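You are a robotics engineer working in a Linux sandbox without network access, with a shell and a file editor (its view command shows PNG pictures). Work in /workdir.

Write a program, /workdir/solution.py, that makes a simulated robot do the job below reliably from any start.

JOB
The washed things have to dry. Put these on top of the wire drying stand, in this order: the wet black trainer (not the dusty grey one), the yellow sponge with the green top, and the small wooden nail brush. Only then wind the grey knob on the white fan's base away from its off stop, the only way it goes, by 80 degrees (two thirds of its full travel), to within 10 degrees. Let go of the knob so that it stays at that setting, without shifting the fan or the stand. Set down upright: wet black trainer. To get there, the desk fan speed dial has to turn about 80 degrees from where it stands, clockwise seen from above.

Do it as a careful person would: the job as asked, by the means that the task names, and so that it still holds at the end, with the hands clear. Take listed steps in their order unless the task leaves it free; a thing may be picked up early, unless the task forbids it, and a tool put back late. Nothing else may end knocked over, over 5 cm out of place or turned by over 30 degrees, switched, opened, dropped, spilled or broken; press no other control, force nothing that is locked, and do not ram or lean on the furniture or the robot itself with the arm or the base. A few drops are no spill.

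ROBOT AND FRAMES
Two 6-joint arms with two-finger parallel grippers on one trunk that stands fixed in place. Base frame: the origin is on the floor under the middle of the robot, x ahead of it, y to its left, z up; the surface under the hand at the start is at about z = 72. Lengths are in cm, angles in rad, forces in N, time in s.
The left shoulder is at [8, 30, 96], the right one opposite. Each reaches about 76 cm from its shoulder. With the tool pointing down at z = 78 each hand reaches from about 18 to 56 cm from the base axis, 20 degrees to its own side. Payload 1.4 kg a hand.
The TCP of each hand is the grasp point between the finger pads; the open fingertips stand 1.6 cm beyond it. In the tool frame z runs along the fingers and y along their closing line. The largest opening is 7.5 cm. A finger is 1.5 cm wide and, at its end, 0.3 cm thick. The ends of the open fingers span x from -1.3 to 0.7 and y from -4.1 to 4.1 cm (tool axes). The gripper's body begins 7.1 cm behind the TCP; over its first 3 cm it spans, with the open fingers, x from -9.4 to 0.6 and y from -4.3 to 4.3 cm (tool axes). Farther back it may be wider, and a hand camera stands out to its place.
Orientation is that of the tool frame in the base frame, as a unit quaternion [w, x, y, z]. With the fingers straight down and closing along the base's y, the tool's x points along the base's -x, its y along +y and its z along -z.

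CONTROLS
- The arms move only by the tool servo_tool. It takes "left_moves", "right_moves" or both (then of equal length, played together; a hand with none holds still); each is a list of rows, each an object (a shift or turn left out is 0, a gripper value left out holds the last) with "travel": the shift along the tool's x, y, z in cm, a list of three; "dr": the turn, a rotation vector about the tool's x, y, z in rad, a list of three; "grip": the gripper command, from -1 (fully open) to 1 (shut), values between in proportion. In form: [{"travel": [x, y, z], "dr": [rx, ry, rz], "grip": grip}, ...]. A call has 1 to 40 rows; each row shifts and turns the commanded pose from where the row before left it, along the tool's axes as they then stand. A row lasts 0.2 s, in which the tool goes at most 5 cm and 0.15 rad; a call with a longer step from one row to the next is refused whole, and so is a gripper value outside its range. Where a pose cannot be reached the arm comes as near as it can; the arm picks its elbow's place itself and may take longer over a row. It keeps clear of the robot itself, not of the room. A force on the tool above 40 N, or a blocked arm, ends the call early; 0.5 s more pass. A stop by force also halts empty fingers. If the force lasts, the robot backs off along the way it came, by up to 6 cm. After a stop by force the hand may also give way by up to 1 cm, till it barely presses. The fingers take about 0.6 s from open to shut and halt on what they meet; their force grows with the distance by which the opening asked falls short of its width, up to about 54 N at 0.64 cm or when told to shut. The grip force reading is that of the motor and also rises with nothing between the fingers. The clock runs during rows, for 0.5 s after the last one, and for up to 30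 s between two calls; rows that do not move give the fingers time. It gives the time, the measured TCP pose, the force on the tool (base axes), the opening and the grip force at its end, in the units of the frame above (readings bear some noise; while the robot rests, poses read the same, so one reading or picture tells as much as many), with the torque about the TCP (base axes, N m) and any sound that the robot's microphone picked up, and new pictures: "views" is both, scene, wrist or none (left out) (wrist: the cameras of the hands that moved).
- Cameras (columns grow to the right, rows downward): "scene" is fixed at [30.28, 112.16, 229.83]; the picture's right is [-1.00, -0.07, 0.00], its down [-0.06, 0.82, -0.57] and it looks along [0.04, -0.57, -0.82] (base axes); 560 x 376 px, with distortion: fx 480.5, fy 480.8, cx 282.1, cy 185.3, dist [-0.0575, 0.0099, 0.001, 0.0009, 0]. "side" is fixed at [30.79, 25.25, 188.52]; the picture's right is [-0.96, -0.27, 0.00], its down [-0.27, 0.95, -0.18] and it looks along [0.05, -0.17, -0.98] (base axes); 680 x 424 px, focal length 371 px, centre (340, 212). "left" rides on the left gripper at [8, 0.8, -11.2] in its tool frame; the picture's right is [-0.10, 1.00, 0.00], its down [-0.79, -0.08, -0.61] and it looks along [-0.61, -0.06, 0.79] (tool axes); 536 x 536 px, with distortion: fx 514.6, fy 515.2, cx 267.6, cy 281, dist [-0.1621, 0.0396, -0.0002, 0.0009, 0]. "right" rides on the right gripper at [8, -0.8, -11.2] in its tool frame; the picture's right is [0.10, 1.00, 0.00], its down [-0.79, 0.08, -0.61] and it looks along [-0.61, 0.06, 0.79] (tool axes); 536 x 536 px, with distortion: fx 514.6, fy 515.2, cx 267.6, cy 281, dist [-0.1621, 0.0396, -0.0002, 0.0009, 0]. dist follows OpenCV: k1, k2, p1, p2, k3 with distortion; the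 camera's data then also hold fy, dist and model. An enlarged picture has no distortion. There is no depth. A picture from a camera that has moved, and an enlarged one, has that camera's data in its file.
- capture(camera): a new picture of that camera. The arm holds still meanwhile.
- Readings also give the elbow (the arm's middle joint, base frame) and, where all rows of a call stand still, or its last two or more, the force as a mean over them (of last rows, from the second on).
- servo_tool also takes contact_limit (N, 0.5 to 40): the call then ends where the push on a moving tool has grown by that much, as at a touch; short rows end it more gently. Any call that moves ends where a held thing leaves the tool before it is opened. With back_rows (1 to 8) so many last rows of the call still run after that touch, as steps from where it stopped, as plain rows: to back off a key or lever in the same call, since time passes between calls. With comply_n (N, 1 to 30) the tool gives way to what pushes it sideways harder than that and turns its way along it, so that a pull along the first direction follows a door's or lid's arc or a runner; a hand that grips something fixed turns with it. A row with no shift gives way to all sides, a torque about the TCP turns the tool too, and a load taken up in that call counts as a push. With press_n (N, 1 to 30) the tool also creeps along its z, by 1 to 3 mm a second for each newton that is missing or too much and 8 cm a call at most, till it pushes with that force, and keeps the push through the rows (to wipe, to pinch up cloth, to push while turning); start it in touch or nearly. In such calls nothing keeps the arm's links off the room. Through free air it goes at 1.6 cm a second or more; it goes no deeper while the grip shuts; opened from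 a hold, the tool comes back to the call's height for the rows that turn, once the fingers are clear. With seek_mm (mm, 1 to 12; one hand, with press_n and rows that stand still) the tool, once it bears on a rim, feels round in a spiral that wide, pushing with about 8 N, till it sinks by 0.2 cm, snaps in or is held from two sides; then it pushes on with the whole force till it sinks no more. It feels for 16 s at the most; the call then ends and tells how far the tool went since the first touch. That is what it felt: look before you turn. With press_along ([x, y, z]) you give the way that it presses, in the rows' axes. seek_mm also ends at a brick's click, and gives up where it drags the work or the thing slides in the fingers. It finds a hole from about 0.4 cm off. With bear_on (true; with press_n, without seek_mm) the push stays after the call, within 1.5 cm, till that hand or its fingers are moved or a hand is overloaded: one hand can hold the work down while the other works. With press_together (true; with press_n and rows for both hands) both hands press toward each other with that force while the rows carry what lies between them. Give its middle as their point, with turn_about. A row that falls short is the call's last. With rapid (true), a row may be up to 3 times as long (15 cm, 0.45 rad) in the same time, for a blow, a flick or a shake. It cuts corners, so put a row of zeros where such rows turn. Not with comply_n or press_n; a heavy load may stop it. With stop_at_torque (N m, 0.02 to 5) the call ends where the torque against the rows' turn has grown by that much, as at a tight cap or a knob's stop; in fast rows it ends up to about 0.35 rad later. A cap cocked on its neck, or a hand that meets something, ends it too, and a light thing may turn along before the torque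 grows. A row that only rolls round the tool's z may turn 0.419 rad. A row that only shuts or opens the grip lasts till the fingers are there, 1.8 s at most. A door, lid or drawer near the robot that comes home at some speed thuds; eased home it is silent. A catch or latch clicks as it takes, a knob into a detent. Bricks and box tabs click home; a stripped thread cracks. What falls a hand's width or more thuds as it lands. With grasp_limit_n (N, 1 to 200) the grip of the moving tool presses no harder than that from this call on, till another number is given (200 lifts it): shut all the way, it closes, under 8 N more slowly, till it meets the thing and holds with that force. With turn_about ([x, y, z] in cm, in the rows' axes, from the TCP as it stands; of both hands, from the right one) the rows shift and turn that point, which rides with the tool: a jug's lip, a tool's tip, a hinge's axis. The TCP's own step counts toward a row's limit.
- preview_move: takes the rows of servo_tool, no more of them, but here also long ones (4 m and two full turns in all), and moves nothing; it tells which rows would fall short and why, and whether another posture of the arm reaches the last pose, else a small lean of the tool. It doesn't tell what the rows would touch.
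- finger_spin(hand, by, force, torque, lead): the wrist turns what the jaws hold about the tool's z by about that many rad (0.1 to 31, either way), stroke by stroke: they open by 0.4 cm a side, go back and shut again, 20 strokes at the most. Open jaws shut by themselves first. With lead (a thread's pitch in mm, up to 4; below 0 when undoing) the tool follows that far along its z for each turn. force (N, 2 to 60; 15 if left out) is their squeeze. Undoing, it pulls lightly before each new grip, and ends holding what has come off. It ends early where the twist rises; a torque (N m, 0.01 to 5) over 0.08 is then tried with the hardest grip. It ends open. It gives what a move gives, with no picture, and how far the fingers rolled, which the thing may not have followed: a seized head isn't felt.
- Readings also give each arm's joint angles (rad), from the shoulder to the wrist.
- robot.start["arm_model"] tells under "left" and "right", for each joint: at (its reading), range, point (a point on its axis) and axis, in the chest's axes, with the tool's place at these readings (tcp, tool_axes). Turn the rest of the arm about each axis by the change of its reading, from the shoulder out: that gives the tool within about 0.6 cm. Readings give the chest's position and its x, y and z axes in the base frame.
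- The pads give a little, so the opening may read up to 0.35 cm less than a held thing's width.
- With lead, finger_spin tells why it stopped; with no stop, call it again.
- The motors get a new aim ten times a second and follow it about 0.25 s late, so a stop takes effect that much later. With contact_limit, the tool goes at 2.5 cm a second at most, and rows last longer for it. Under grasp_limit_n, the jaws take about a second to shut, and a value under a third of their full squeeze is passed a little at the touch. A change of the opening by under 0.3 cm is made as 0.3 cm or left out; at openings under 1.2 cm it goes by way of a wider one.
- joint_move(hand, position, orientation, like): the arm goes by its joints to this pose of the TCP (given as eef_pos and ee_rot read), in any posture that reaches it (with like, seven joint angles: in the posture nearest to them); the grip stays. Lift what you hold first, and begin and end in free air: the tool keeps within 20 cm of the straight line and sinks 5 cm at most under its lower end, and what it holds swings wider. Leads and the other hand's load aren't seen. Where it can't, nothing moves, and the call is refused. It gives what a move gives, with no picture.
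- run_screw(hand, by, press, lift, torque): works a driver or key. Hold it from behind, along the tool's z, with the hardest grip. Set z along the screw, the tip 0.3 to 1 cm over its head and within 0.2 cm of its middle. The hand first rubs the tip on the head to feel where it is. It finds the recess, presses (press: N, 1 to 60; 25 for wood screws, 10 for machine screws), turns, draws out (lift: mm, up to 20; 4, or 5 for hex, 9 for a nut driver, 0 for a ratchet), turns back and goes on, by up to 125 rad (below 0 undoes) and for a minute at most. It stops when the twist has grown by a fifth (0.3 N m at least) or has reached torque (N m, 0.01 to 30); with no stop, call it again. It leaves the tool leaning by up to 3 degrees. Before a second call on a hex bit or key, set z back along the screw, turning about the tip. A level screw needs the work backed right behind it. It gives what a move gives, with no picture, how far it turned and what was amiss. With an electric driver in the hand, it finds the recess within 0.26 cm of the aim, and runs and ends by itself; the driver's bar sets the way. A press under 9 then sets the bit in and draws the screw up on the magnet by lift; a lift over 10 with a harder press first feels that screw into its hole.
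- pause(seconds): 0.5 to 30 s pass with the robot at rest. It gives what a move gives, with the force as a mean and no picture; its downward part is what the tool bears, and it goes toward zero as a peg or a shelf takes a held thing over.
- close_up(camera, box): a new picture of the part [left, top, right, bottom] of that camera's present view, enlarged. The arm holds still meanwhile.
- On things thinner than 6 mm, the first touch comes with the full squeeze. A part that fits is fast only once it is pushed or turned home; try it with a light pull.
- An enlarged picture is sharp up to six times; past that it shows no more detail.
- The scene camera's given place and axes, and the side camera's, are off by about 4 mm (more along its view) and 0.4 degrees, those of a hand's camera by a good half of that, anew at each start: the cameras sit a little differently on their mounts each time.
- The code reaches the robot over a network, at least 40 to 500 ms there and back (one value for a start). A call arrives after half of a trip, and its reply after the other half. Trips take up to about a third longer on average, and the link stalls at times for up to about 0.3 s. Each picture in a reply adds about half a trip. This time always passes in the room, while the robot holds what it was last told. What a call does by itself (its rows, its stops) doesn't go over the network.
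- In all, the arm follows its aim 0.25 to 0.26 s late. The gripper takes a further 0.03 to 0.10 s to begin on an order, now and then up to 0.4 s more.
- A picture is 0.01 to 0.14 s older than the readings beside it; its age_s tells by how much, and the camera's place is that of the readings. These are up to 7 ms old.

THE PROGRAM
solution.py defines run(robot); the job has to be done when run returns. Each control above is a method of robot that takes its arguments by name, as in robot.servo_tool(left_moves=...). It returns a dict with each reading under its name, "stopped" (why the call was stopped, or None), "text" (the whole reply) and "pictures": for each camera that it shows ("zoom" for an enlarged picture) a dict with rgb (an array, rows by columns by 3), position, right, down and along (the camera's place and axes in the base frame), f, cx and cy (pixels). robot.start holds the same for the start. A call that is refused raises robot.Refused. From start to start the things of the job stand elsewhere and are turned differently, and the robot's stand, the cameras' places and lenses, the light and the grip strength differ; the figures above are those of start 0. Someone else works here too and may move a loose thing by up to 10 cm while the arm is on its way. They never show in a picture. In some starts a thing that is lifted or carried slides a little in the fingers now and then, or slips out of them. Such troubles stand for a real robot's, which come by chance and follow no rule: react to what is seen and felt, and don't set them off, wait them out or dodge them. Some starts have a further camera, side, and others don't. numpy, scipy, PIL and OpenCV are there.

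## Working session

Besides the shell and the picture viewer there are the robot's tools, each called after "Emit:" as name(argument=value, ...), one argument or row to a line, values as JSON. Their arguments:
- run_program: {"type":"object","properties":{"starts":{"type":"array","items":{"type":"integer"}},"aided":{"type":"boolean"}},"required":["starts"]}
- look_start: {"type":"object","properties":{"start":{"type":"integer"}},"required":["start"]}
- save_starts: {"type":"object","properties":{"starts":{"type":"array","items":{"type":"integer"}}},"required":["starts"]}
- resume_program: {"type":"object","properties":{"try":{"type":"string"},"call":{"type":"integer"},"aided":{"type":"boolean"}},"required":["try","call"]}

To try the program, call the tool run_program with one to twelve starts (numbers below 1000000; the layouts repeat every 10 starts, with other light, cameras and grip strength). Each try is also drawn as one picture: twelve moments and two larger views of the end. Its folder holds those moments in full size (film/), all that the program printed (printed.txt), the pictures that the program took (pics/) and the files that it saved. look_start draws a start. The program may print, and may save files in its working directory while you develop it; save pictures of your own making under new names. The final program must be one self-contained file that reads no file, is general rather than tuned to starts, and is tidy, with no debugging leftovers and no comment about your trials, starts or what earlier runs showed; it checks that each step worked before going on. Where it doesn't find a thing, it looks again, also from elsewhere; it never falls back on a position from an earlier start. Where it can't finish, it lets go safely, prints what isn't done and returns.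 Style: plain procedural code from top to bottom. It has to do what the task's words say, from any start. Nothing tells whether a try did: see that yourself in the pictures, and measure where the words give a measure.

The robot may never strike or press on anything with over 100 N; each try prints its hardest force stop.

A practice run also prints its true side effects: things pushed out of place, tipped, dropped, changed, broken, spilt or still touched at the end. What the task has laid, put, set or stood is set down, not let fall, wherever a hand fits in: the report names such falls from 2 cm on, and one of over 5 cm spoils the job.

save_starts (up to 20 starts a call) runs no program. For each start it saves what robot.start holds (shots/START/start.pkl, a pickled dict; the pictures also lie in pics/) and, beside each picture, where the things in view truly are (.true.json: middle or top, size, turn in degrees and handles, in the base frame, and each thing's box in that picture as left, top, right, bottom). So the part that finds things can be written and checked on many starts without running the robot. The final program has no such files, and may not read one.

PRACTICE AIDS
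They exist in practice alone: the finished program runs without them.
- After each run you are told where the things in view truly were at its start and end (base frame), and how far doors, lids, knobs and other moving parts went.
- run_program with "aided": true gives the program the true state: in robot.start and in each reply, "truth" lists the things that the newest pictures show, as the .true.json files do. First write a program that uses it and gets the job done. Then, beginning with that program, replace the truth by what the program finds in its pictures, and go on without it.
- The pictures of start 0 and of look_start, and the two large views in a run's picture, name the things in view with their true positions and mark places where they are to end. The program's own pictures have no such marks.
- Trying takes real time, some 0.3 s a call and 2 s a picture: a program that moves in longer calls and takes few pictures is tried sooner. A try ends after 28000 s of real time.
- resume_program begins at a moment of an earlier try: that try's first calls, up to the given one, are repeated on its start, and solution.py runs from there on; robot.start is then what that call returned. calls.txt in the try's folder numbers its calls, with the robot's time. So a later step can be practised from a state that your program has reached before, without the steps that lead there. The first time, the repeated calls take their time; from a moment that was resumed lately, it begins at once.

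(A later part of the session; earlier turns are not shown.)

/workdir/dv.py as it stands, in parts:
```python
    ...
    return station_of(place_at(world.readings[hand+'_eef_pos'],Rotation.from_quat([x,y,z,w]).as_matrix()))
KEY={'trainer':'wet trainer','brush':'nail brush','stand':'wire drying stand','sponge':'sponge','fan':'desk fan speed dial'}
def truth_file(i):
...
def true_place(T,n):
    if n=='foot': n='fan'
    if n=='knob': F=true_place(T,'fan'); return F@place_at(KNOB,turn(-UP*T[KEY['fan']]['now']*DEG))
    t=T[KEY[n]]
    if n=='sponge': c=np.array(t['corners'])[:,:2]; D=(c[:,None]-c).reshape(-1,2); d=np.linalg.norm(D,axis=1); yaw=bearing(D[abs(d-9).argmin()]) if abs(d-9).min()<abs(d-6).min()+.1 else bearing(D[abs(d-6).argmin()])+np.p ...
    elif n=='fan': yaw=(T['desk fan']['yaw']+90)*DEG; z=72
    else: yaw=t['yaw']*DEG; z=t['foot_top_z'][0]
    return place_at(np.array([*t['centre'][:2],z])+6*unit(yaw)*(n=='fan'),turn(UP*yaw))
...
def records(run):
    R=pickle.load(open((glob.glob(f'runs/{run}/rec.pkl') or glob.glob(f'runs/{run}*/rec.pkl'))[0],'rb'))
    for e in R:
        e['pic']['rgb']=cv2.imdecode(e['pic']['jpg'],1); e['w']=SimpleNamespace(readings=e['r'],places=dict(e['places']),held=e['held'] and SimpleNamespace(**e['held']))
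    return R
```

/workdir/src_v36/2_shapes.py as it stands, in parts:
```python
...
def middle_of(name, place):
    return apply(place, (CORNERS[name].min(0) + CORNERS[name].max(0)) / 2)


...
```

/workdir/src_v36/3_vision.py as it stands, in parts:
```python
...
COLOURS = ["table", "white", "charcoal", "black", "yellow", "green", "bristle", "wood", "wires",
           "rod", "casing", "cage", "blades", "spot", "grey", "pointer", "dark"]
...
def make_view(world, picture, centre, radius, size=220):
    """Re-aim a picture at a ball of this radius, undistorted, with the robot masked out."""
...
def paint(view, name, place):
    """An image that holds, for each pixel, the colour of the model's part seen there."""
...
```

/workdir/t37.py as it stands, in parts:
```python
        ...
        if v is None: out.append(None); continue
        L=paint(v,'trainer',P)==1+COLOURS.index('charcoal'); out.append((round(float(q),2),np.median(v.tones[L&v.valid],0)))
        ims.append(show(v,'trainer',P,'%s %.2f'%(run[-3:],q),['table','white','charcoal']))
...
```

View /workdir/v/a.png

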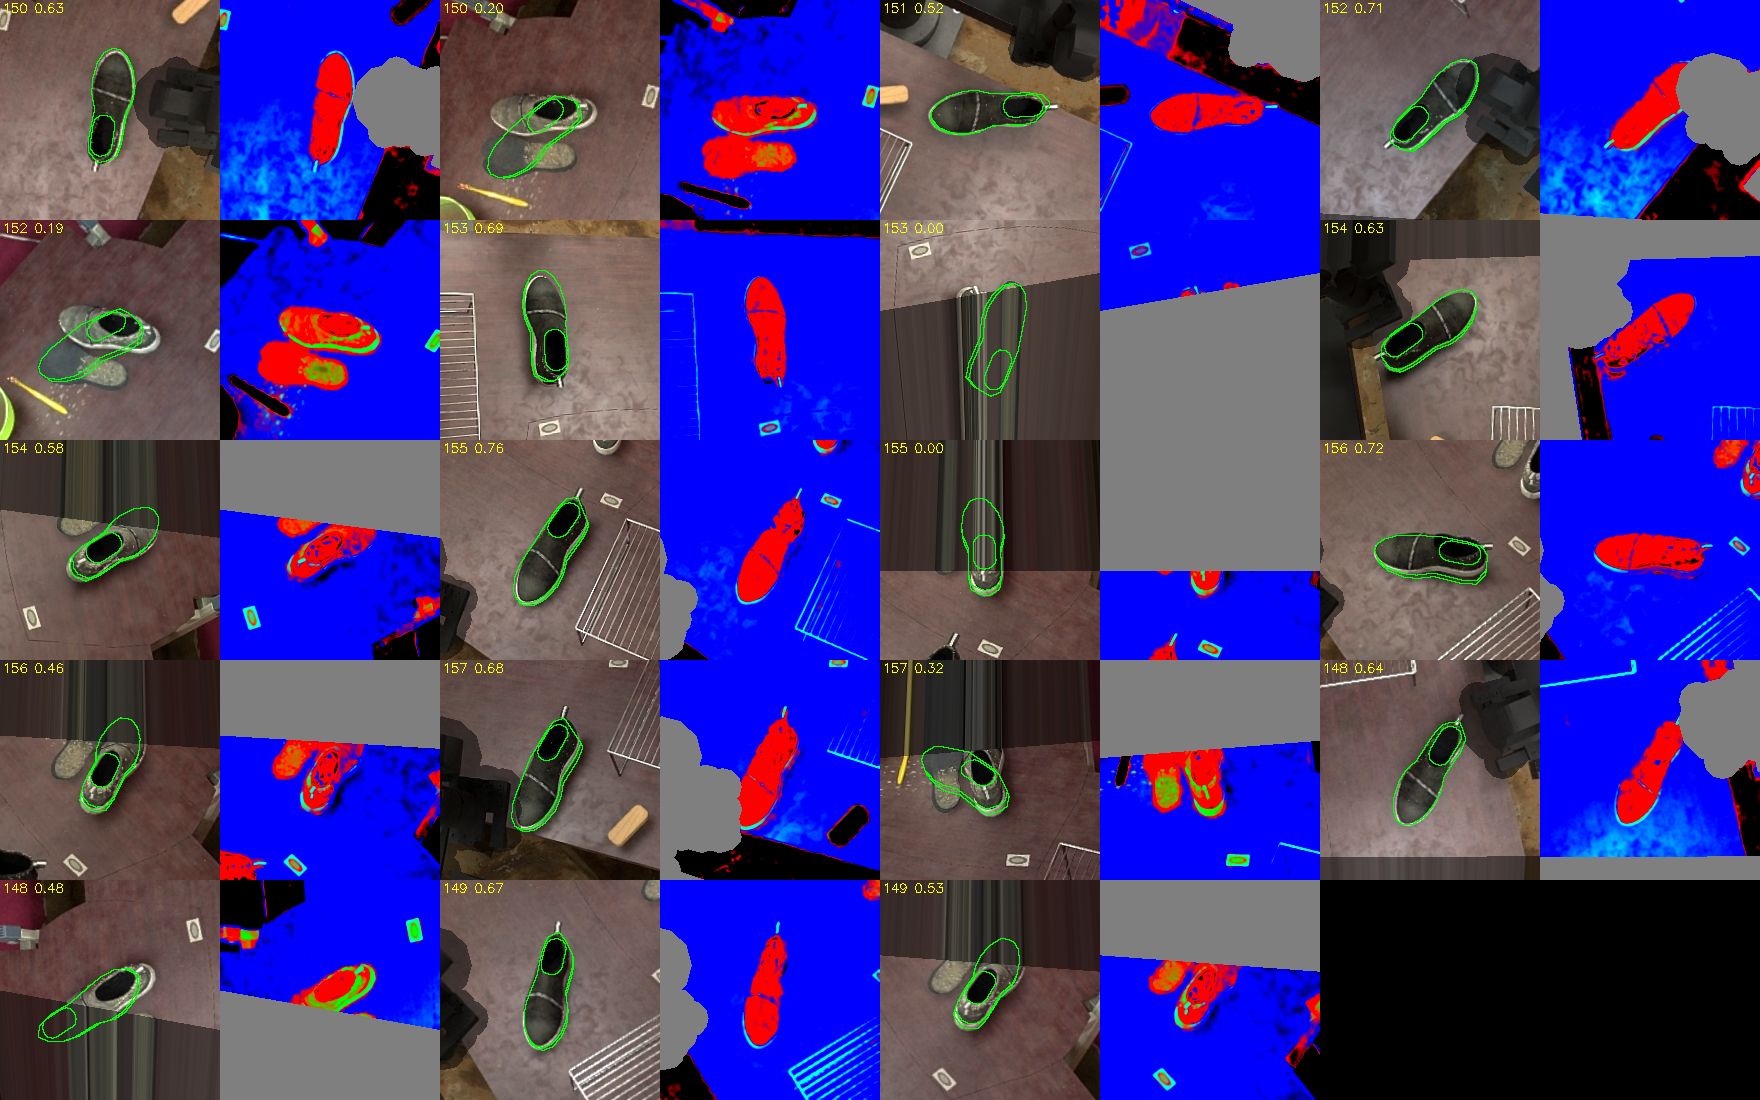

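```bash
cd /workdir && export OMP_NUM_THREADS=1 OPENBLAS_NUM_THREADS=1 && cat > t38.py <<'EOF'
exec(open('dv.py').read())
np.set_printoptions(suppress=True,precision=2,linewidth=150)
import collections
D=collections.defaultdict(list)
for d in sorted(glob.glob('runs/059*')+glob.glob('runs/057*')+glob.glob('runs/04[012]*')):
    try: R=records(d[5:])
    except Exception: continue
    for e in R[:9]:
        w=e['w']; t=e['T']['wet trainer']
        if t['centre'][2]>79 or t.get('tilt',0)>5 or e['held']: continue
        P=true_place(e['T'],'trainer'); w.handled=set(); v=make_view(w,e['pic'],middle_of('trainer',P),24)
        if v is None: continue
        L=(paint(v,'trainer',P)==1+COLOURS.index('charcoal'))&v.valid
        if L.sum()>300: D[e['camera']].append(np.percentile(v.light[L],[50,80]))
for k,a in D.items(): print(k,len(a),np.percentile(a,[0,10,50,90,97,100],axis=0).T)
EOF
python3 t38.py
```

```text
scene 82 [[-0.88 -0.75 -0.59 -0.36 -0.27 -0.1 ]
 [-0.39 -0.29 -0.16 -0.05  0.09  0.32]]
side 76 [[-0.77 -0.71 -0.53 -0.39 -0.28 -0.21]
 [-0.39 -0.34 -0.15  0.01  0.07  0.41]]
left 53 [[-0.86 -0.56 -0.21 -0.06 -0.03  0.02]
 [-0.4  -0.17  0.05  0.19  0.3   0.42]]
```

```bash
cd /workdir && ls && wc -l src/*.py solution.py && cat src/1_head.py src/2_shapes.py
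```

```text
base.py
brush.pkl
build.sh
calib0.py
calib1.py
dv.py
e1.py
e2.py
exp.py
fit_trainer.py
kn.sh
lg.sh
mc.py
mc2.py
mc3.py
mc4.py
mc5.py
o1.txt
o2.txt
ov.py
ph.sh
pics
runs
sheet.py
shots
sl.py
sm.sh
solution.py
src
src_v14
src_v20
src_v23
src_v31
src_v32
src_v33
src_v34
src_v35
src_v36
start0
sub.py
sw.py
t1.py
t10.py
t11.py
t12.py
t13.py
t14.py
t15.py
t16.py
t17.py
t18.py
t19.py
t2.py
t20.py
t21.py
t22.py
t23.py
t24.py
t25.py
t26.py
t27.py
t28.py
t3.py
t30.py
t31.py
t32.py
t33.py
t34.py
t35.py
t36.py
t37.py
t38.py
t4.py
t5.py
t6.py
t7.py
t8.py
t9.py
tg.py
tones.pkl
trainer_fit.pkl
v
x_cling.py
x_idle.py
x_knob.py
x_lat.py
x_noside.py
x_prev.py
x_res.py
x_roll.py
x_slip.py
x_sponge.py
x_t.py
   126 src/1_head.py
   145 src/2_shapes.py
   312 src/3_vision.py
   327 src/4_plan.py
   188 src/5_motion.py
   327 src/6_job.py
    72 src/dev.py
  1419 solution.py
  2916 total
"""Put the wet trainer, the sponge and the nail brush on the drying stand, then set the fan's knob.

Lengths are in cm and angles in rad. Things are found by fitting simple solid models to the
pictures: roughly with the fixed cameras, then finely with the camera of the hand that is to
take them. A thing's "place" is a 4 x 4 matrix. A hand's pose is a "station": x, y, z, heading,
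sideways roll and forward lean of the fingers.
"""
from itertools import product
from types import SimpleNamespace

import cv2
import numpy as np
from scipy.optimize import minimize
from scipy.spatial import ConvexHull
from scipy.spatial.transform import Rotation

DEG = np.pi / 180
UP = np.array([0.0, 0.0, 1.0])
TABLE_Z = 72.0
STAND_Z = TABLE_Z + 12.8
OPEN, KNOB_OPENING = 7.5, 5.4
THINGS = ["trainer", "sponge", "brush"]
SHOULDERS = {"left": np.array([6.0, 30.0, 96.0]), "right": np.array([6.0, -30.0, 96.0])}
PARKED = {"left": np.array([21, 33, 100, 10 * DEG, 0, 15 * DEG]),
          "right": np.array([21, -33, 100, -10 * DEG, 0, 15 * DEG])}


class Unfinished(Exception):
    """The job cannot be carried on."""


# ---------------------------------------------------------------- geometry

def unit(angle):
    return np.stack([np.cos(angle), np.sin(angle), 0 * angle], -1)


def wrap(angle, period=2 * np.pi):
    return (angle + period / 2) % period - period / 2


def dot(a, b):
    return (a * b).sum(-1)


def turn(vector):
    return cv2.Rodrigues(np.asarray(vector, float))[0]


def bearing(vector):
    return np.arctan2(vector[..., 1], vector[..., 0])


def place_at(position, axes):
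    place = np.eye(4)
    place[:3, :3], place[:3, 3] = axes, position
    return place


def apply(place, points):
    return np.asarray(points) @ place[:3, :3].T + place[:3, 3]


def nudged(place, shift, spin, pivot):
    """The place turned by a rotation vector about the pivot, and shifted."""
    axes = turn(spin)
    return place_at(pivot + shift - axes @ pivot, axes) @ place


def tool_axes(stations):
    angles = np.asarray(stations)[..., 3:] * [1, 1, -1] + [0, 0, np.pi]
    return Rotation.from_euler("ZXY", angles).as_matrix()


def tool_place(station):
    return place_at(station[:3], tool_axes(station))


def station_of(place):
    heading, roll, pitch = Rotation.from_matrix(place[:3, :3]).as_euler("ZXY")
    return np.array([*place[:3, 3], heading, roll, wrap(np.pi - pitch)])


def raised(stations, height):
    return stations + np.array([0, 0, height, 0, 0, 0])


def backed(grip, height):
    """Above a grip in the plane of the fingers, and drawn back so that their camera sees it."""
    heading, roll, lean = grip[3:]
    back = 1.6 * max(0, height - LOW) * np.tan(lean)
    shift = turn(UP * heading) @ [-back, -height * np.sin(roll), height * np.cos(roll)]
    return grip + [*shift, 0, 0, 0]


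def is_upright(place):
    return place[2, 2] > 0.8


def is_upside_down(place):
    return place[2, 2] < -0.8


def distance(a, b):
    """How far apart two stations are; a turn counts by what it does 25 cm away."""
    return max(np.linalg.norm((b - a)[:3]), 25 * np.linalg.norm((b - a)[3:]))


def route(stations, step):
    """Stations along the straight legs between the given ones, about step cm apart."""
    path = [stations[0]]
    for a, b in zip(stations, stations[1:]):
        path.extend(np.linspace(a, b, int(distance(a, b) / step) + 2)[1:])


def climb(score, steps, trials):
    """Maximise score, starting from zero with these step sizes; return the argument and value."""
    ways = np.diag(np.array(steps, float))[np.flatnonzero(steps)]
    start = np.zeros(len(ways))
    best = minimize(lambda x: -score(x @ ways), start, method="Nelder-Mead",
                    options={"initial_simplex": np.vstack([start, np.eye(len(ways))]),
                             "maxfev": trials, "xatol": 0.02, "fatol": np.inf})
    return best.x @ ways, -best.fun


# ---------------------------------------------------------------- models
# A model is a list of convex parts, each with a colour. Its origin is the middle of its foot.

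def block(xs, ys, zs):
    return np.array(list(product(xs, ys, zs)), float)


def rounded(length, width, radius, zs):
    corners = block([radius - length / 2, length / 2 - radius],
                    [radius - width / 2, width / 2 - radius], zs)
    rim = radius * unit(np.arange(12) * 30 * DEG)
    points = (corners[:, None] + rim).reshape(-1, 3)
    return points[ConvexHull(points).vertices]


def lathe(centre, axis, *sections):
    """A solid of revolution about the x (0) or z (2) axis, from (offset, radius) sections."""
    circle = np.roll(unit(np.arange(16) * 22.5 * DEG), axis + 1, 1)
    return np.vstack([centre + np.eye(3)[axis] * at + radius * circle for at, radius in sections])


def trainer_model():
    # From heel to toe: x, the sole's two edges, the upper's height and its two edges.
    ribs = [(-11.4, -0.9, 0.5, 8.6, -0.3, 0.1), (-10.0, -2.9, 3.0, 8.5, -2.0, 1.6),
            (-7.0, -3.5, 3.5, 7.8, -2.7, 2.6), (-3.5, -3.4, 3.3, 8.0, -2.4, 2.0),
            (-0.5, -3.6, 3.2, 8.8, -2.3, 2.1), (3.0, -4.6, 4.4, 7.1, -1.7, 1.9),
            (6.0, -4.5, 4.7, 5.5, -2.5, 3.1), (9.5, -3.5, 4.2, 5.2, -1.4, 2.5),
            (12.0, -1.9, 3.0, 3.9, -1.0, 2.4), (13.2, 0.2, 1.2, 3.0, -0.3, 0.8)]
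    sole, upper = [], []
    for x, right, left, height, top_right, top_left in ribs:
        spring = np.interp(x, [6, 13], [0, 1.1])
        sole.append(block([x], [right, left], [spring, spring + 2]))
        upper.append(np.vstack([block([x], [right, left], [spring + 2]),
                                block([x], [top_right, top_left], [height])]))
    spans = [(0, 3), (2, 5), (4, 10)]
    opening = rounded(8.6, 4.4, 2.1, [7.9, 8.0]) + [-5.8, 0, 0]
    return ([("white", np.vstack(sole[a:b])) for a, b in spans]
            + [("charcoal", np.vstack(upper[a:b])) for a, b in spans] + [("black", opening)])


def finger_parts(opening):
    """The two fingers, in tool axes."""
    # From tip to root: the span along x, the thickness and z.
    ribs = [((-0.5, 0.7), 0.2, 1.35), ((-2.8, 0.75), 0.65, -1.5), ((-9.4, 0.6), 2.7, -5.3)]
    sections = [block(xs, [opening / 2, opening / 2 + thick], [z]) for xs, thick, z in ribs]
    return [np.vstack(sections[i:i + 2]) * [1, side, 1] for i in (0, 1) for side in (1, -1)]


STAND_HALF = np.array([15.3, 12.8])
KNOB = np.array([-6.0, 0, 0])  # The fan faces along its own -x; the knob is at the front.
MODELS = {
    "trainer": trainer_model(),
    "sponge": [("yellow", rounded(9, 6, 0.6, [0, 2.4])), ("green", rounded(9, 6, 0.6, [2.4, 3.2]))],
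    "brush": [("bristle", rounded(8.4, 2.8, 1.0, [0, 1.5])),
              ("wood", rounded(9.5, 3.6, 1.3, [1.5, 3.3]))],
    "stand": [("wires", block([-15.3, 15.3], [-12.8, 12.8], [12.6]))]
    + [("rod", block([x - 0.25, x + 0.25], [-12.8, 12.8], [12.4, 12.8])) for x in (-15, 15)]
    + [("rod", block([-15.3, 15.3], [y - 0.25, y + 0.25], [12.4, 12.8])) for y in (-12.5, 12.5)],
    "fan": [("casing", lathe([0, 0, 26.5], 0, (2, 5.5), (8, 5.3), (11.5, 4))),
            ("cage", lathe([0, 0, 26.5], 0, (-7.5, 5), (-6, 11), (-3.15, 13.4), (1.5, 8))),
            ("blades", lathe([0, 0, 26.5], 0, (-4.2, 10.5), (-2, 10.5))),
            ("white", lathe([0, 0, 0], 2, (0, 10.2), (1.1, 10.2), (3.6, 3))),
            ("white", lathe(KNOB, 2, (1, 3.3), (3.6, 3.3))),
            ("white", lathe([0.5, 0, 0], 2, (3, 1.7), (13, 1.7))),
            ("spot", lathe(KNOB, 2, (3.6, 1.6), (5.05, 1.5)))],
    "knob": [("grey", lathe([0, 0, 0], 2, (3.6, 1.58), (4.88, 1.45), (5.03, 1.31))),
             ("grey", np.vstack([block([-1.4, 1.4], [-0.39, 0.39], [5.0, 5.97]),
                                 block([-1.34, 1.34], [-0.33, 0.33], [6.03])])),
             ("pointer", block([0.57, 1.41], [-0.1, 0.1], [6.17, 6.24]))],
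}
MODELS["foot"] = MODELS["fan"][3:]
MODELS["profile"] = [("dark", part) for _, part in MODELS["knob"][:2]]
MODELS["fingers"] = [("dark", part) for part in finger_parts(KNOB_OPENING)]
MODELS["open fingers"] = [("dark", part) for part in finger_parts(OPEN)]
MODELS["collar"] = [(colour, part * [1, 1, 1.15]) for colour, part in MODELS["trainer"]
                    if part[:, 0].max() < 0]
MODELS["toe"] = [(colour, part) for colour, part in MODELS["trainer"] if part[:, 0].max() > 13]
CORNERS = {name: np.vstack([part for _, part in model]) for name, model in MODELS.items()}
TOE_CAP = block([4, 12], [-3.3, 3.3], [0.4, 5.2])
PALM = block([-9.4, 0.6], [-6.4, 6.4], [-9.5, -5.3])
TRUNK = block([-9, 15.5], [-42, 42], [83, 89.3])
# The arms keep out of this zone around the trunk by themselves.
TRUNK_ZONE = np.vstack([block([-9, 18], [-42, 42], [80, 85]), block([-9, 11], [-42, 42], [89.5])])


def middle_of(name, place):
    return apply(place, (CORNERS[name].min(0) + CORNERS[name].max(0)) / 2)


def shifted_by(name, old, new):
    return np.linalg.norm(apply(new, CORNERS[name]) - apply(old, CORNERS[name]), axis=1).max()


def resting(name, point, heading, roll):
    """The place of a thing that lies on this point, rolled about its long axis."""
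    axes = turn(UP * heading) @ turn([roll, 0, 0])
    if not roll:
        return place_at(point, axes)
    corners = CORNERS[name] @ axes.T
    middle = middle_of(name, place_at(0, axes))
    return place_at(point - np.array([*middle[:2], corners[:, 2].min()]), axes)


def stand_margin(world, point):
    """How far inside the edge of the stand's top this point lies, seen from above."""
    return (STAND_HALF - abs(apply(np.linalg.inv(world.places["stand"]), point)[..., :2])).min(-1)


def hand_balls(opening):
    """Balls (x, y, z, radius in tool axes) that stand in for the hand; the first six are tips."""
    finger = [(-0.3, 0.2, 1.1, 0.5), (-0.3, 0.5, -1.0, 0.8), (-2.2, 0.5, -1.3, 0.8),
              (-0.6, 0.9, -3.6, 1.2), (-4.6, 0.9, -3.6, 1.2), (-0.8, 1.2, -6.0, 1.5),
              (-8.0, 1.2, -6.2, 1.5)]
    balls = [(x, side * (opening / 2 + y), z, r) for x, y, z, r in finger for side in (1, -1)]
    balls += [(x, y, -8.8, 2.0) for x in (-7.6, -4.4, -1.2) for y in (-3.2, 0, 3.2)]
    balls += [(-4.4, 0, -12.5, 3.4), (-4.4, 0, -17, 3.8), (1.5, 0, -14.5, 1.0),
              (4.8, 0, -12.9, 1.0), (8, 0, -11.2, 1.7)]
    return np.array(balls)


def arm_posture(hand, stations):
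    """Balls for the arm's links at these stations, and the reach (cm) that it has to spare."""
    upper, fore = 26.39, 25.23
    axes = tool_axes(stations)
    wrist = stations[:, :3] - axes @ [4.44, 0, 16.61]
    swing = bearing(wrist - SHOULDERS[hand])
    out, across = unit(swing), unit(swing + np.pi / 2)
    pitch = np.arctan2(dot(axes[..., 2], out), axes[:, 2, 2]) % (2 * np.pi)
    link = np.sin(pitch)[:, None] * out + np.cos(pitch)[:, None] * UP
    back = np.cross(across, link)
    roll = np.arctan2(dot(axes[..., 0], np.cross(axes[..., 2], back)), dot(axes[..., 0], back))
    shoulder, joint = SHOULDERS[hand] + 2 * out, wrist - 7.41 * link
    ahead, above = dot(joint - shoulder, out), (joint - shoulder)[:, 2]
    span = np.hypot(ahead, above)
    bend = np.arccos(np.clip((span ** 2 - upper ** 2 - fore ** 2) / (2 * upper * fore), -1, 1))
    lift = np.arctan2(ahead, above) - np.arctan2(fore * np.sin(bend), upper + fore * np.cos(bend))
    elbow = shoulder + upper * (np.sin(lift)[:, None] * out + np.cos(lift)[:, None] * UP)
    leeway = np.min([1.536 - abs(pitch - lift - bend - 0.241), 2.06 - abs(roll), 2.81 - bend,
                     1.536 + lift, 1.4 - abs(np.arcsin(dot(axes[..., 2], across))),
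                     2.9 - abs(stations[:, 3])], 0)
    links = [wrist - 6.5 * back, wrist, *np.linspace(joint, elbow, 6),
             *np.linspace(elbow, shoulder, 6)[1:], shoulder - 4 * UP]
    return np.stack(links, 1), np.minimum(upper + fore - span, 15 * leeway)
```

```bash
cd /workdir && cat src/3_vision.py
```

```text
# ---------------------------------------------------------------- seeing

COLOURS = ["table", "white", "charcoal", "black", "yellow", "green", "bristle", "wood", "wires",
           "rod", "casing", "cage", "blades", "spot", "grey", "pointer", "dark"]
KEY_COLOURS = {"trainer": ["charcoal"], "sponge": ["green", "yellow"], "brush": ["wood"],
               "stand": ["wires"], "fan": ["white"], "foot": ["white"], "knob": ["grey"],
               "collar": ["charcoal"], "toe": ["charcoal"], "profile": ["dark"], "fingers": ["dark"], "open fingers": ["dark"]}
KEY_HEIGHTS = {"trainer": 5, "sponge": 3, "brush": 3, "stand": 12.6, "fan": 1.5}
HEADINGS = {"trainer": range(0, 360, 45), "sponge": range(0, 180, 45), "brush": range(0, 180, 45),
            "stand": range(0, 180, 45), "fan": range(-120, 121, 20)}
RESTING_ROLLS = {"trainer": (0, 100, -100), "sponge": (0, 180, 90, -90), "brush": (0, 180, 90, -90)}
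PART_OF = {"foot": "fan", "knob": "fan", "profile": "fan", "fingers": "fan", "collar": "trainer", "toe": "trainer"}
FAINT = ["bristle", "casing", "cage", "blades"]
RANGE = (20, 76), (-48, 62)
VIEW_RADII = {"trainer": 24, "sponge": 14, "brush": 14, "stand": 32, "fan": 32, "foot": 14, "knob": 2.8,
              "collar": 10, "toe": 11}


def project(picture, points):
    """Where points lie in a picture, lens distortion included."""
    offset = points - picture["position"]
    depth = np.maximum(offset @ picture["along"], 1e-3)
    x, y = offset @ picture["right"] / depth, offset @ picture["down"] / depth
    k1, k2, p1, p2, k3 = picture.get("dist", np.zeros(5))
    r2 = np.minimum(x * x + y * y, 1.2)
    gain = 1 + r2 * (k1 + r2 * (k2 + r2 * k3))
    x, y = (x * gain + 2 * p1 * x * y + p2 * (r2 + 2 * x * x),
            y * gain + 2 * p2 * x * y + p1 * (r2 + 2 * y * y))
    return np.stack([picture["cx"] + picture["f"] * x,
                     picture["cy"] + picture.get("fy", picture["f"]) * y], -1)


def fill(view, image, points, value):
    """Paint the outline of a convex solid into an image of this view."""
    seen = (points - view.position) @ view.lens
    pixels = (16 * seen[:, :2] / np.maximum(seen[:, 2:], 1.0)).astype(np.int32)
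    if seen[:, 2].max() > 1:
        cv2.fillConvexPoly(image, cv2.convexHull(pixels), value, shift=4)


def ground(view, height):
    """The point at this height that each pixel of the view looks at."""
    reach = (height - view.position[2]) / np.minimum(view.rays[..., 2:], -1e-3)
    return view.position + view.rays * reach


def within(points, xs, ys):
    x, y = points[..., 0], points[..., 1]
    return (x > xs[0]) & (x < xs[1]) & (y > ys[0]) & (y < ys[1])


def disc(radius):
    return cv2.getStructuringElement(cv2.MORPH_ELLIPSE, (2 * max(1, round(radius)) + 1,) * 2)


def hull_of(mask):
    """The convex hull of a mask, less its specks."""
    hull = cv2.morphologyEx(np.uint8(mask), cv2.MORPH_OPEN, disc(4))
    return cv2.fillConvexPoly(hull, cv2.convexHull(cv2.findNonZero(hull)), 1) if hull.any() else hull


def robot_mask(world, view):
    mask = np.zeros(view.rays.shape[:2], np.uint8)
    for hand in SHOULDERS:
        at, opening = station(world, hand), world.readings[hand + "_grip_width"]
        if np.linalg.norm(at[:3] - view.position) < 15:
            own = np.zeros_like(mask)
            for part in [PALM, *finger_parts(opening)]:
                fill(view, own, apply(tool_place(at), part), 1)
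            mask |= cv2.dilate(own, disc(0.018 * view.focal))
            continue
        balls = hand_balls(opening)
        centres = np.vstack([apply(tool_place(at), balls[:, :3]), arm_posture(hand, at[None])[0][0]])
        radii = np.pad(balls[:, 3] + 1.3, (0, len(centres) - len(balls)), constant_values=5.5)
        for centre, radius in zip(centres, radii):
            if (centre - view.position) @ view.axes[2] > 10:
                fill(view, mask, centre + radius * unit(np.arange(12) * 30 * DEG) @ view.axes, 1)
    if world.held:
        carried = tool_place(station(world, world.held.hand)) @ world.held.in_hand
        fill(view, mask, apply(carried, 1.2 * CORNERS[world.held.name]), 1)
    if ((TRUNK - view.position) @ view.axes[2]).min() > 10:
        fill(view, mask, TRUNK, 1)
    return mask


def things_mask(world, view, names):
    mask = np.zeros(view.valid.shape, np.uint8)
    for name in names:
        if (world.places[name][:3, 3] - view.position) @ view.axes[2] > 5:
            for _, part in MODELS[name]:
                fill(view, mask, apply(world.places[name], part), 1)
    return cv2.dilate(mask, disc(0.6 * view.scale)) > 0


def grade_colours(world, view, rgb):
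    """For each colour, how much each pixel looks like it (-1 to 1), judged against the table."""
    def above(value, limit, width):
        return np.clip((value - limit) / width, -1, 1)

    def every(*grades):
        return np.min(grades, 0)

    logs = np.log(cv2.GaussianBlur(rgb, (0, 0), 0.8) + 6)
    tones = np.dstack([logs[..., 0] - logs[..., 1], logs[..., 2] - logs[..., 1], logs[..., 1]])
    bare = view.valid & within(ground(view, TABLE_Z), (24, 75), (-42, 70))
    bare &= ~things_mask(world, view, world.places.keys() - {"stand"})
    samples = tones[bare if bare.sum() > 200 else view.valid]
    pinkness = samples[:, 0] + samples[:, 1]
    reference = np.median(samples[pinkness >= np.percentile(pinkness, 45)], 0)
    red, blue, light = np.moveaxis(tones - reference, -1, 0)

    pink = red + blue + 0.08 * light
    table = every(above(pink, -0.17, 0.06), above(blue, -0.15, 0.07), above(-red, -0.25, 0.1))
    white = every(above(light, 0.45, 0.2), above(-red, 0.05, 0.05), above(blue, -0.2, 0.08))
    wood = every(above(light, 0.15, 0.2), above(-blue, 0.13, 0.08),
                 above(blue, -0.5, 0.1), above(red + 0.2 * light, -0.15, 0.08))
    wood = np.maximum(wood, above(rgb[..., 1], 243, 6).clip(-1, 0.7))  # It may be overexposed.
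    wood = np.minimum(wood, 0.25 + hull_of(view.valid & (table > 0.5)))  # The room has wood, too.
    sharp = np.log(rgb[..., 1] + 6)
    thin = cv2.morphologyEx(sharp, cv2.MORPH_TOPHAT, disc(0.6 * view.scale))
    mesh = cv2.morphologyEx(thin, cv2.MORPH_CLOSE, disc(1.1 * view.scale))
    mesh = np.log(cv2.morphologyEx(mesh, cv2.MORPH_OPEN, disc(1.1 * view.scale)) + 0.02)
    wires = above(mesh - np.percentile(mesh[view.valid], 35), 0.5, 0.3)
    rough = cv2.GaussianBlur(abs(sharp - cv2.GaussianBlur(sharp, (0, 0), 1.2)), (0, 0), 0.2 * view.scale)
    rough = cv2.dilate(cv2.erode(rough, disc(0.7 * view.scale)), disc(0.3 * view.scale))
    spot = cv2.morphologyEx(light, cv2.MORPH_BLACKHAT, disc(2.3 * view.scale))
    sky = cv2.dilate(above(blue - red, 0.42, 0.1), disc(1.0 * view.scale))
    shade = np.log(rgb.max(-1) + 6)
    view.light = light
    view.tones = tones - reference #DEV
    view.reference = reference #DEV
    return {
        "table": table,
        "white": white,
        "charcoal": every(above(-pink, 0.17, 0.06), above(-light, -0.5, 0.15),
                          above(red, -0.46, 0.06), above(blue, -0.24, 0.06)),
        "black": above(-light, 1.15, 0.4),
        "yellow": every(above(-blue, 0.3, 0.12), above(-pink, 0.35, 0.12), above(red, -0.4, 0.1)),
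        "green": every(above(-red, 0.36, 0.12), above(-blue, 0.12, 0.08)),
        "bristle": np.maximum(0.3 * above(-light, 0.4, 0.25), 0.7 * above(rough, 0.03, 0.02)),
        "wood": wood,
        "wires": wires,
        "rod": wires + 3 * above(thin, 0.3, 0.3) + 2,
        "casing": 0.3 * white,
        "cage": 0.1 * np.maximum(wires, white),
        "blades": 0.1 * np.maximum(wires, white) + 0.4 * (sky + 1),
        "spot": 4 * every(above(spot, 0.42, 0.2), above(light + spot, 0.5, 0.2)) + 3,
        "grey": above(-light, -np.percentile(light[view.valid], [4, 55]).mean(), 0.15),
        "pointer": 0 * light,
        "dark": above(cv2.GaussianBlur(shade, (0, 0), 0.4 * view.scale), shade, 0.2),
    }


def make_view(world, picture, centre, radius, size=220):
    """Re-aim a picture at a ball of this radius, undistorted, with the robot masked out."""
    position = np.array(picture["position"], float)
    distance = np.linalg.norm(centre - position)
    along = (centre - position) / distance
    right = np.cross(picture["down"], along)
    right /= np.linalg.norm(right)
    axes = np.array([right, np.cross(along, right), along])
    scale, middle = size / 2 / radius, (size - 1) / 2
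    focal = scale * distance
    rows, columns = (np.mgrid[:size, :size] - middle) / focal
    view = SimpleNamespace(position=position, axes=axes, scale=scale, focal=focal,
                           lens=axes.T @ [[focal, 0, 0], [0, focal, 0], [middle, middle, 1]],
                           rays=np.dstack([columns, rows, np.ones_like(rows)]) @ axes)
    pixels = project(picture, position + view.rays).astype(np.float32)
    height, width = picture["rgb"].shape[:2]
    view.valid = within(pixels, (1, width - 2), (1, height - 2)) & (robot_mask(world, view) == 0)
    if view.valid.sum() < 500:
        return None
    smooth = cv2.GaussianBlur(picture["rgb"].astype(np.float32), (0, 0), 0.4 * picture["f"] / focal)
    view.rgb = cv2.remap(smooth, pixels, None, cv2.INTER_LINEAR, borderMode=cv2.BORDER_REPLICATE)
    grades = grade_colours(world, view, view.rgb)
    view.grades = np.array([0 * view.light] + [grades[colour] for colour in COLOURS], np.float32)
    return view


def grade_of(view, colours):
    return view.grades[[1 + COLOURS.index(colour) for colour in colours]].max(0)


def visible(world, view, name, place):
    """The pixels in which neither the robot nor another known thing stands before this one."""
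    def stands_before(other):
        if other == "stand":
            return place[2, 3] < STAND_Z - 4
        offset = (world.places[other] - place)[:3, 3]
        return name == "stand" or offset @ (view.position - place[:3, 3]) > 0

    others = world.places.keys() - {PART_OF.get(name, name)}
    return view.valid & ~things_mask(world, view, filter(stands_before, others))


def paint(view, name, place):
    """An image that holds, for each pixel, the colour of the model's part seen there."""
    labels = np.zeros(view.valid.shape, np.uint8)
    from_above = (view.position - place[:3, 3]) @ place[:3, 2] > 0
    for colour, part in MODELS[name][::1 if from_above else -1]:
        fill(view, labels, apply(place, part), 1 + COLOURS.index(colour))
    return labels


def fit(world, views, name, guesses, steps):
    """Move each guessed place until the model covers its colours; return the best and its quality.

    The quality (up to 1) tells how well the thing stands out from what lies around it.
    """
    views = list(filter(None, views))
    if not views:
        return guesses[0], 0.0
    masks = [visible(world, view, name, guesses[0]) for view in views]
    grades = [(view.grades * mask).ravel() for view, mask in zip(views, masks)]
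    pixels = np.arange(masks[0].size)
    steps = np.array(steps, float)

    def changed(guess, change):
        # Shifts go along the thing's own axes or, if all three are free, along those of the view.
        ways = views[0].axes if steps[:3].all() else turn(-UP * bearing(guess[:3, 0]))
        return nudged(guess, change[:3] @ ways, change[3:], middle_of(name, guess))

    def cover(guess, change):
        if (abs(change) > 4 * steps).any():
            return -1e9
        place = changed(guess, change)
        return sum(grade[paint(view, name, place).ravel() * np.intp(len(pixels)) + pixels].sum()
                   for view, grade in zip(views, grades))

    def settle(guess, change, share, trials):
        more, value = climb(lambda x: cover(guess, change + x), share * steps, trials)
        return value, guess, change + more

    found = [(0, guess, np.zeros(6)) for guess in guesses]
    for keep, share, trials in ((None, 1, 35), (3, -0.7, 100), (1, 0.4, 400), (1, -0.3, 400)):
        found = sorted((settle(*start, share, trials) for _, *start in found[:keep]),
                       key=lambda result: -result[0])
    place = changed(*found[0][1:])
    inner, outer, shown = [], [], 0.0
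    for view, mask in zip(views, masks):
        labels = paint(view, name, place)
        body = ~np.isin(labels, [0] + [1 + COLOURS.index(colour) for colour in FAINT])
        ring = (cv2.dilate(np.uint8(body), disc(2 * view.scale)) > 0) & (labels == 0) & mask
        inner.append(np.take_along_axis(view.grades, labels[None], 0)[0][body & mask])
        outer.append((grade_of(view, ["table"]) - grade_of(view, KEY_COLOURS[name]))[ring] / 2)
        shown = max(shown, len(inner[-1]) / max(1, body.sum()))
    inner, outer = np.concatenate(inner), np.concatenate(outer)
    if shown < 0.25 or len(outer) < 50:
        return place, 0.0
    return place, (inner.clip(-1, 1).mean() + outer.mean()) / 2


def fit_near(world, name, place, pictures, steps):
    """Fit a thing close to a given place."""
    views = [make_view(world, picture, middle_of(name, place), VIEW_RADII[name])
             for picture in pictures if picture]
    return fit(world, views, name, [place], steps)


def hunches(world, view, name, height, count):
    """The likeliest points for the thing's middle, at this height, within the arms' range."""
    points = ground(view, height)
    taken = things_mask(world, view, world.handled - {name})
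    grade = grade_of(view, KEY_COLOURS[name]) * (view.valid & ~taken)
    width = 0.17 * np.ptp(CORNERS[name][:, 1]) * view.scale
    around = (grade_of(view, ["table"]) - grade) * view.valid
    heat = cv2.GaussianBlur(grade, (0, 0), width) + 0.4 * cv2.GaussianBlur(around, (0, 0), 3 * width)
    heat[~(view.valid & within(points, *RANGE))] = -9
    for _ in range(count):
        peak = np.unravel_index(heat.argmax(), heat.shape)
        if heat[peak] > 0:
            yield points[peak]
        heat[np.linalg.norm(points - points[peak], axis=-1) < 0.45 * VIEW_RADII[name]] = -9


def fit_any_way(world, pictures, name, point):
    """Fit a thing that rests on about this point; once handled, it may also have fallen over.

    A place far from where it was last known to be is less likely, which lowers the quality.
    """
    centre = point + UP * (KEY_HEIGHTS[name] + 14 * (name == "fan"))
    views = [make_view(world, picture, centre, VIEW_RADII[name]) for picture in pictures]
    rolls = RESTING_ROLLS[name] if name in world.handled else [0]
    guesses = [resting(name, point, heading * DEG, roll * DEG)
               for heading in HEADINGS[name] for roll in rolls]
    place, quality = fit(world, views, name, guesses, [2, 2, 0, 0, 0, 0.3])
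    strayed = np.linalg.norm((place - world.places.get(name, place))[:2, 3])
    return place, quality * within(place[:3, 3], *RANGE) - 0.01 * np.clip(strayed - 12, 0, 25)


def search(world, pictures, name):
    """Look for a thing in these pictures, on the table and, once handled, on the stand."""
    wide, points = [], []
    for picture in pictures:
        distance = np.linalg.norm(picture["position"] - [48, 0, TABLE_Z])
        wide.append(make_view(world, picture, picture["position"] + distance * picture["along"],
                              distance * min(0.65, picture["cx"] / picture["f"]), 440))
    for view, support in product(filter(None, wide), (TABLE_Z, STAND_Z)):
        if support == TABLE_Z or name in world.handled:
            for point in hunches(world, view, name, support + KEY_HEIGHTS[name], 4):
                point = np.array([*point[:2], support])
                if (all(np.linalg.norm(point - other) > 4 for other in points)
                        and (support == TABLE_Z or stand_margin(world, point) > -3)):
                    points.append(point)
    if not points:
        return None, 0.0
    place, quality = max((fit_any_way(world, pictures, name, point) for point in points),
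                         key=lambda result: result[1])
    if name == "fan":
        # Its foot is round, so its heading only shows clearly once the foot has been found.
        return fit_any_way(world, pictures, name, place[:3, 3])
    return place, quality
```

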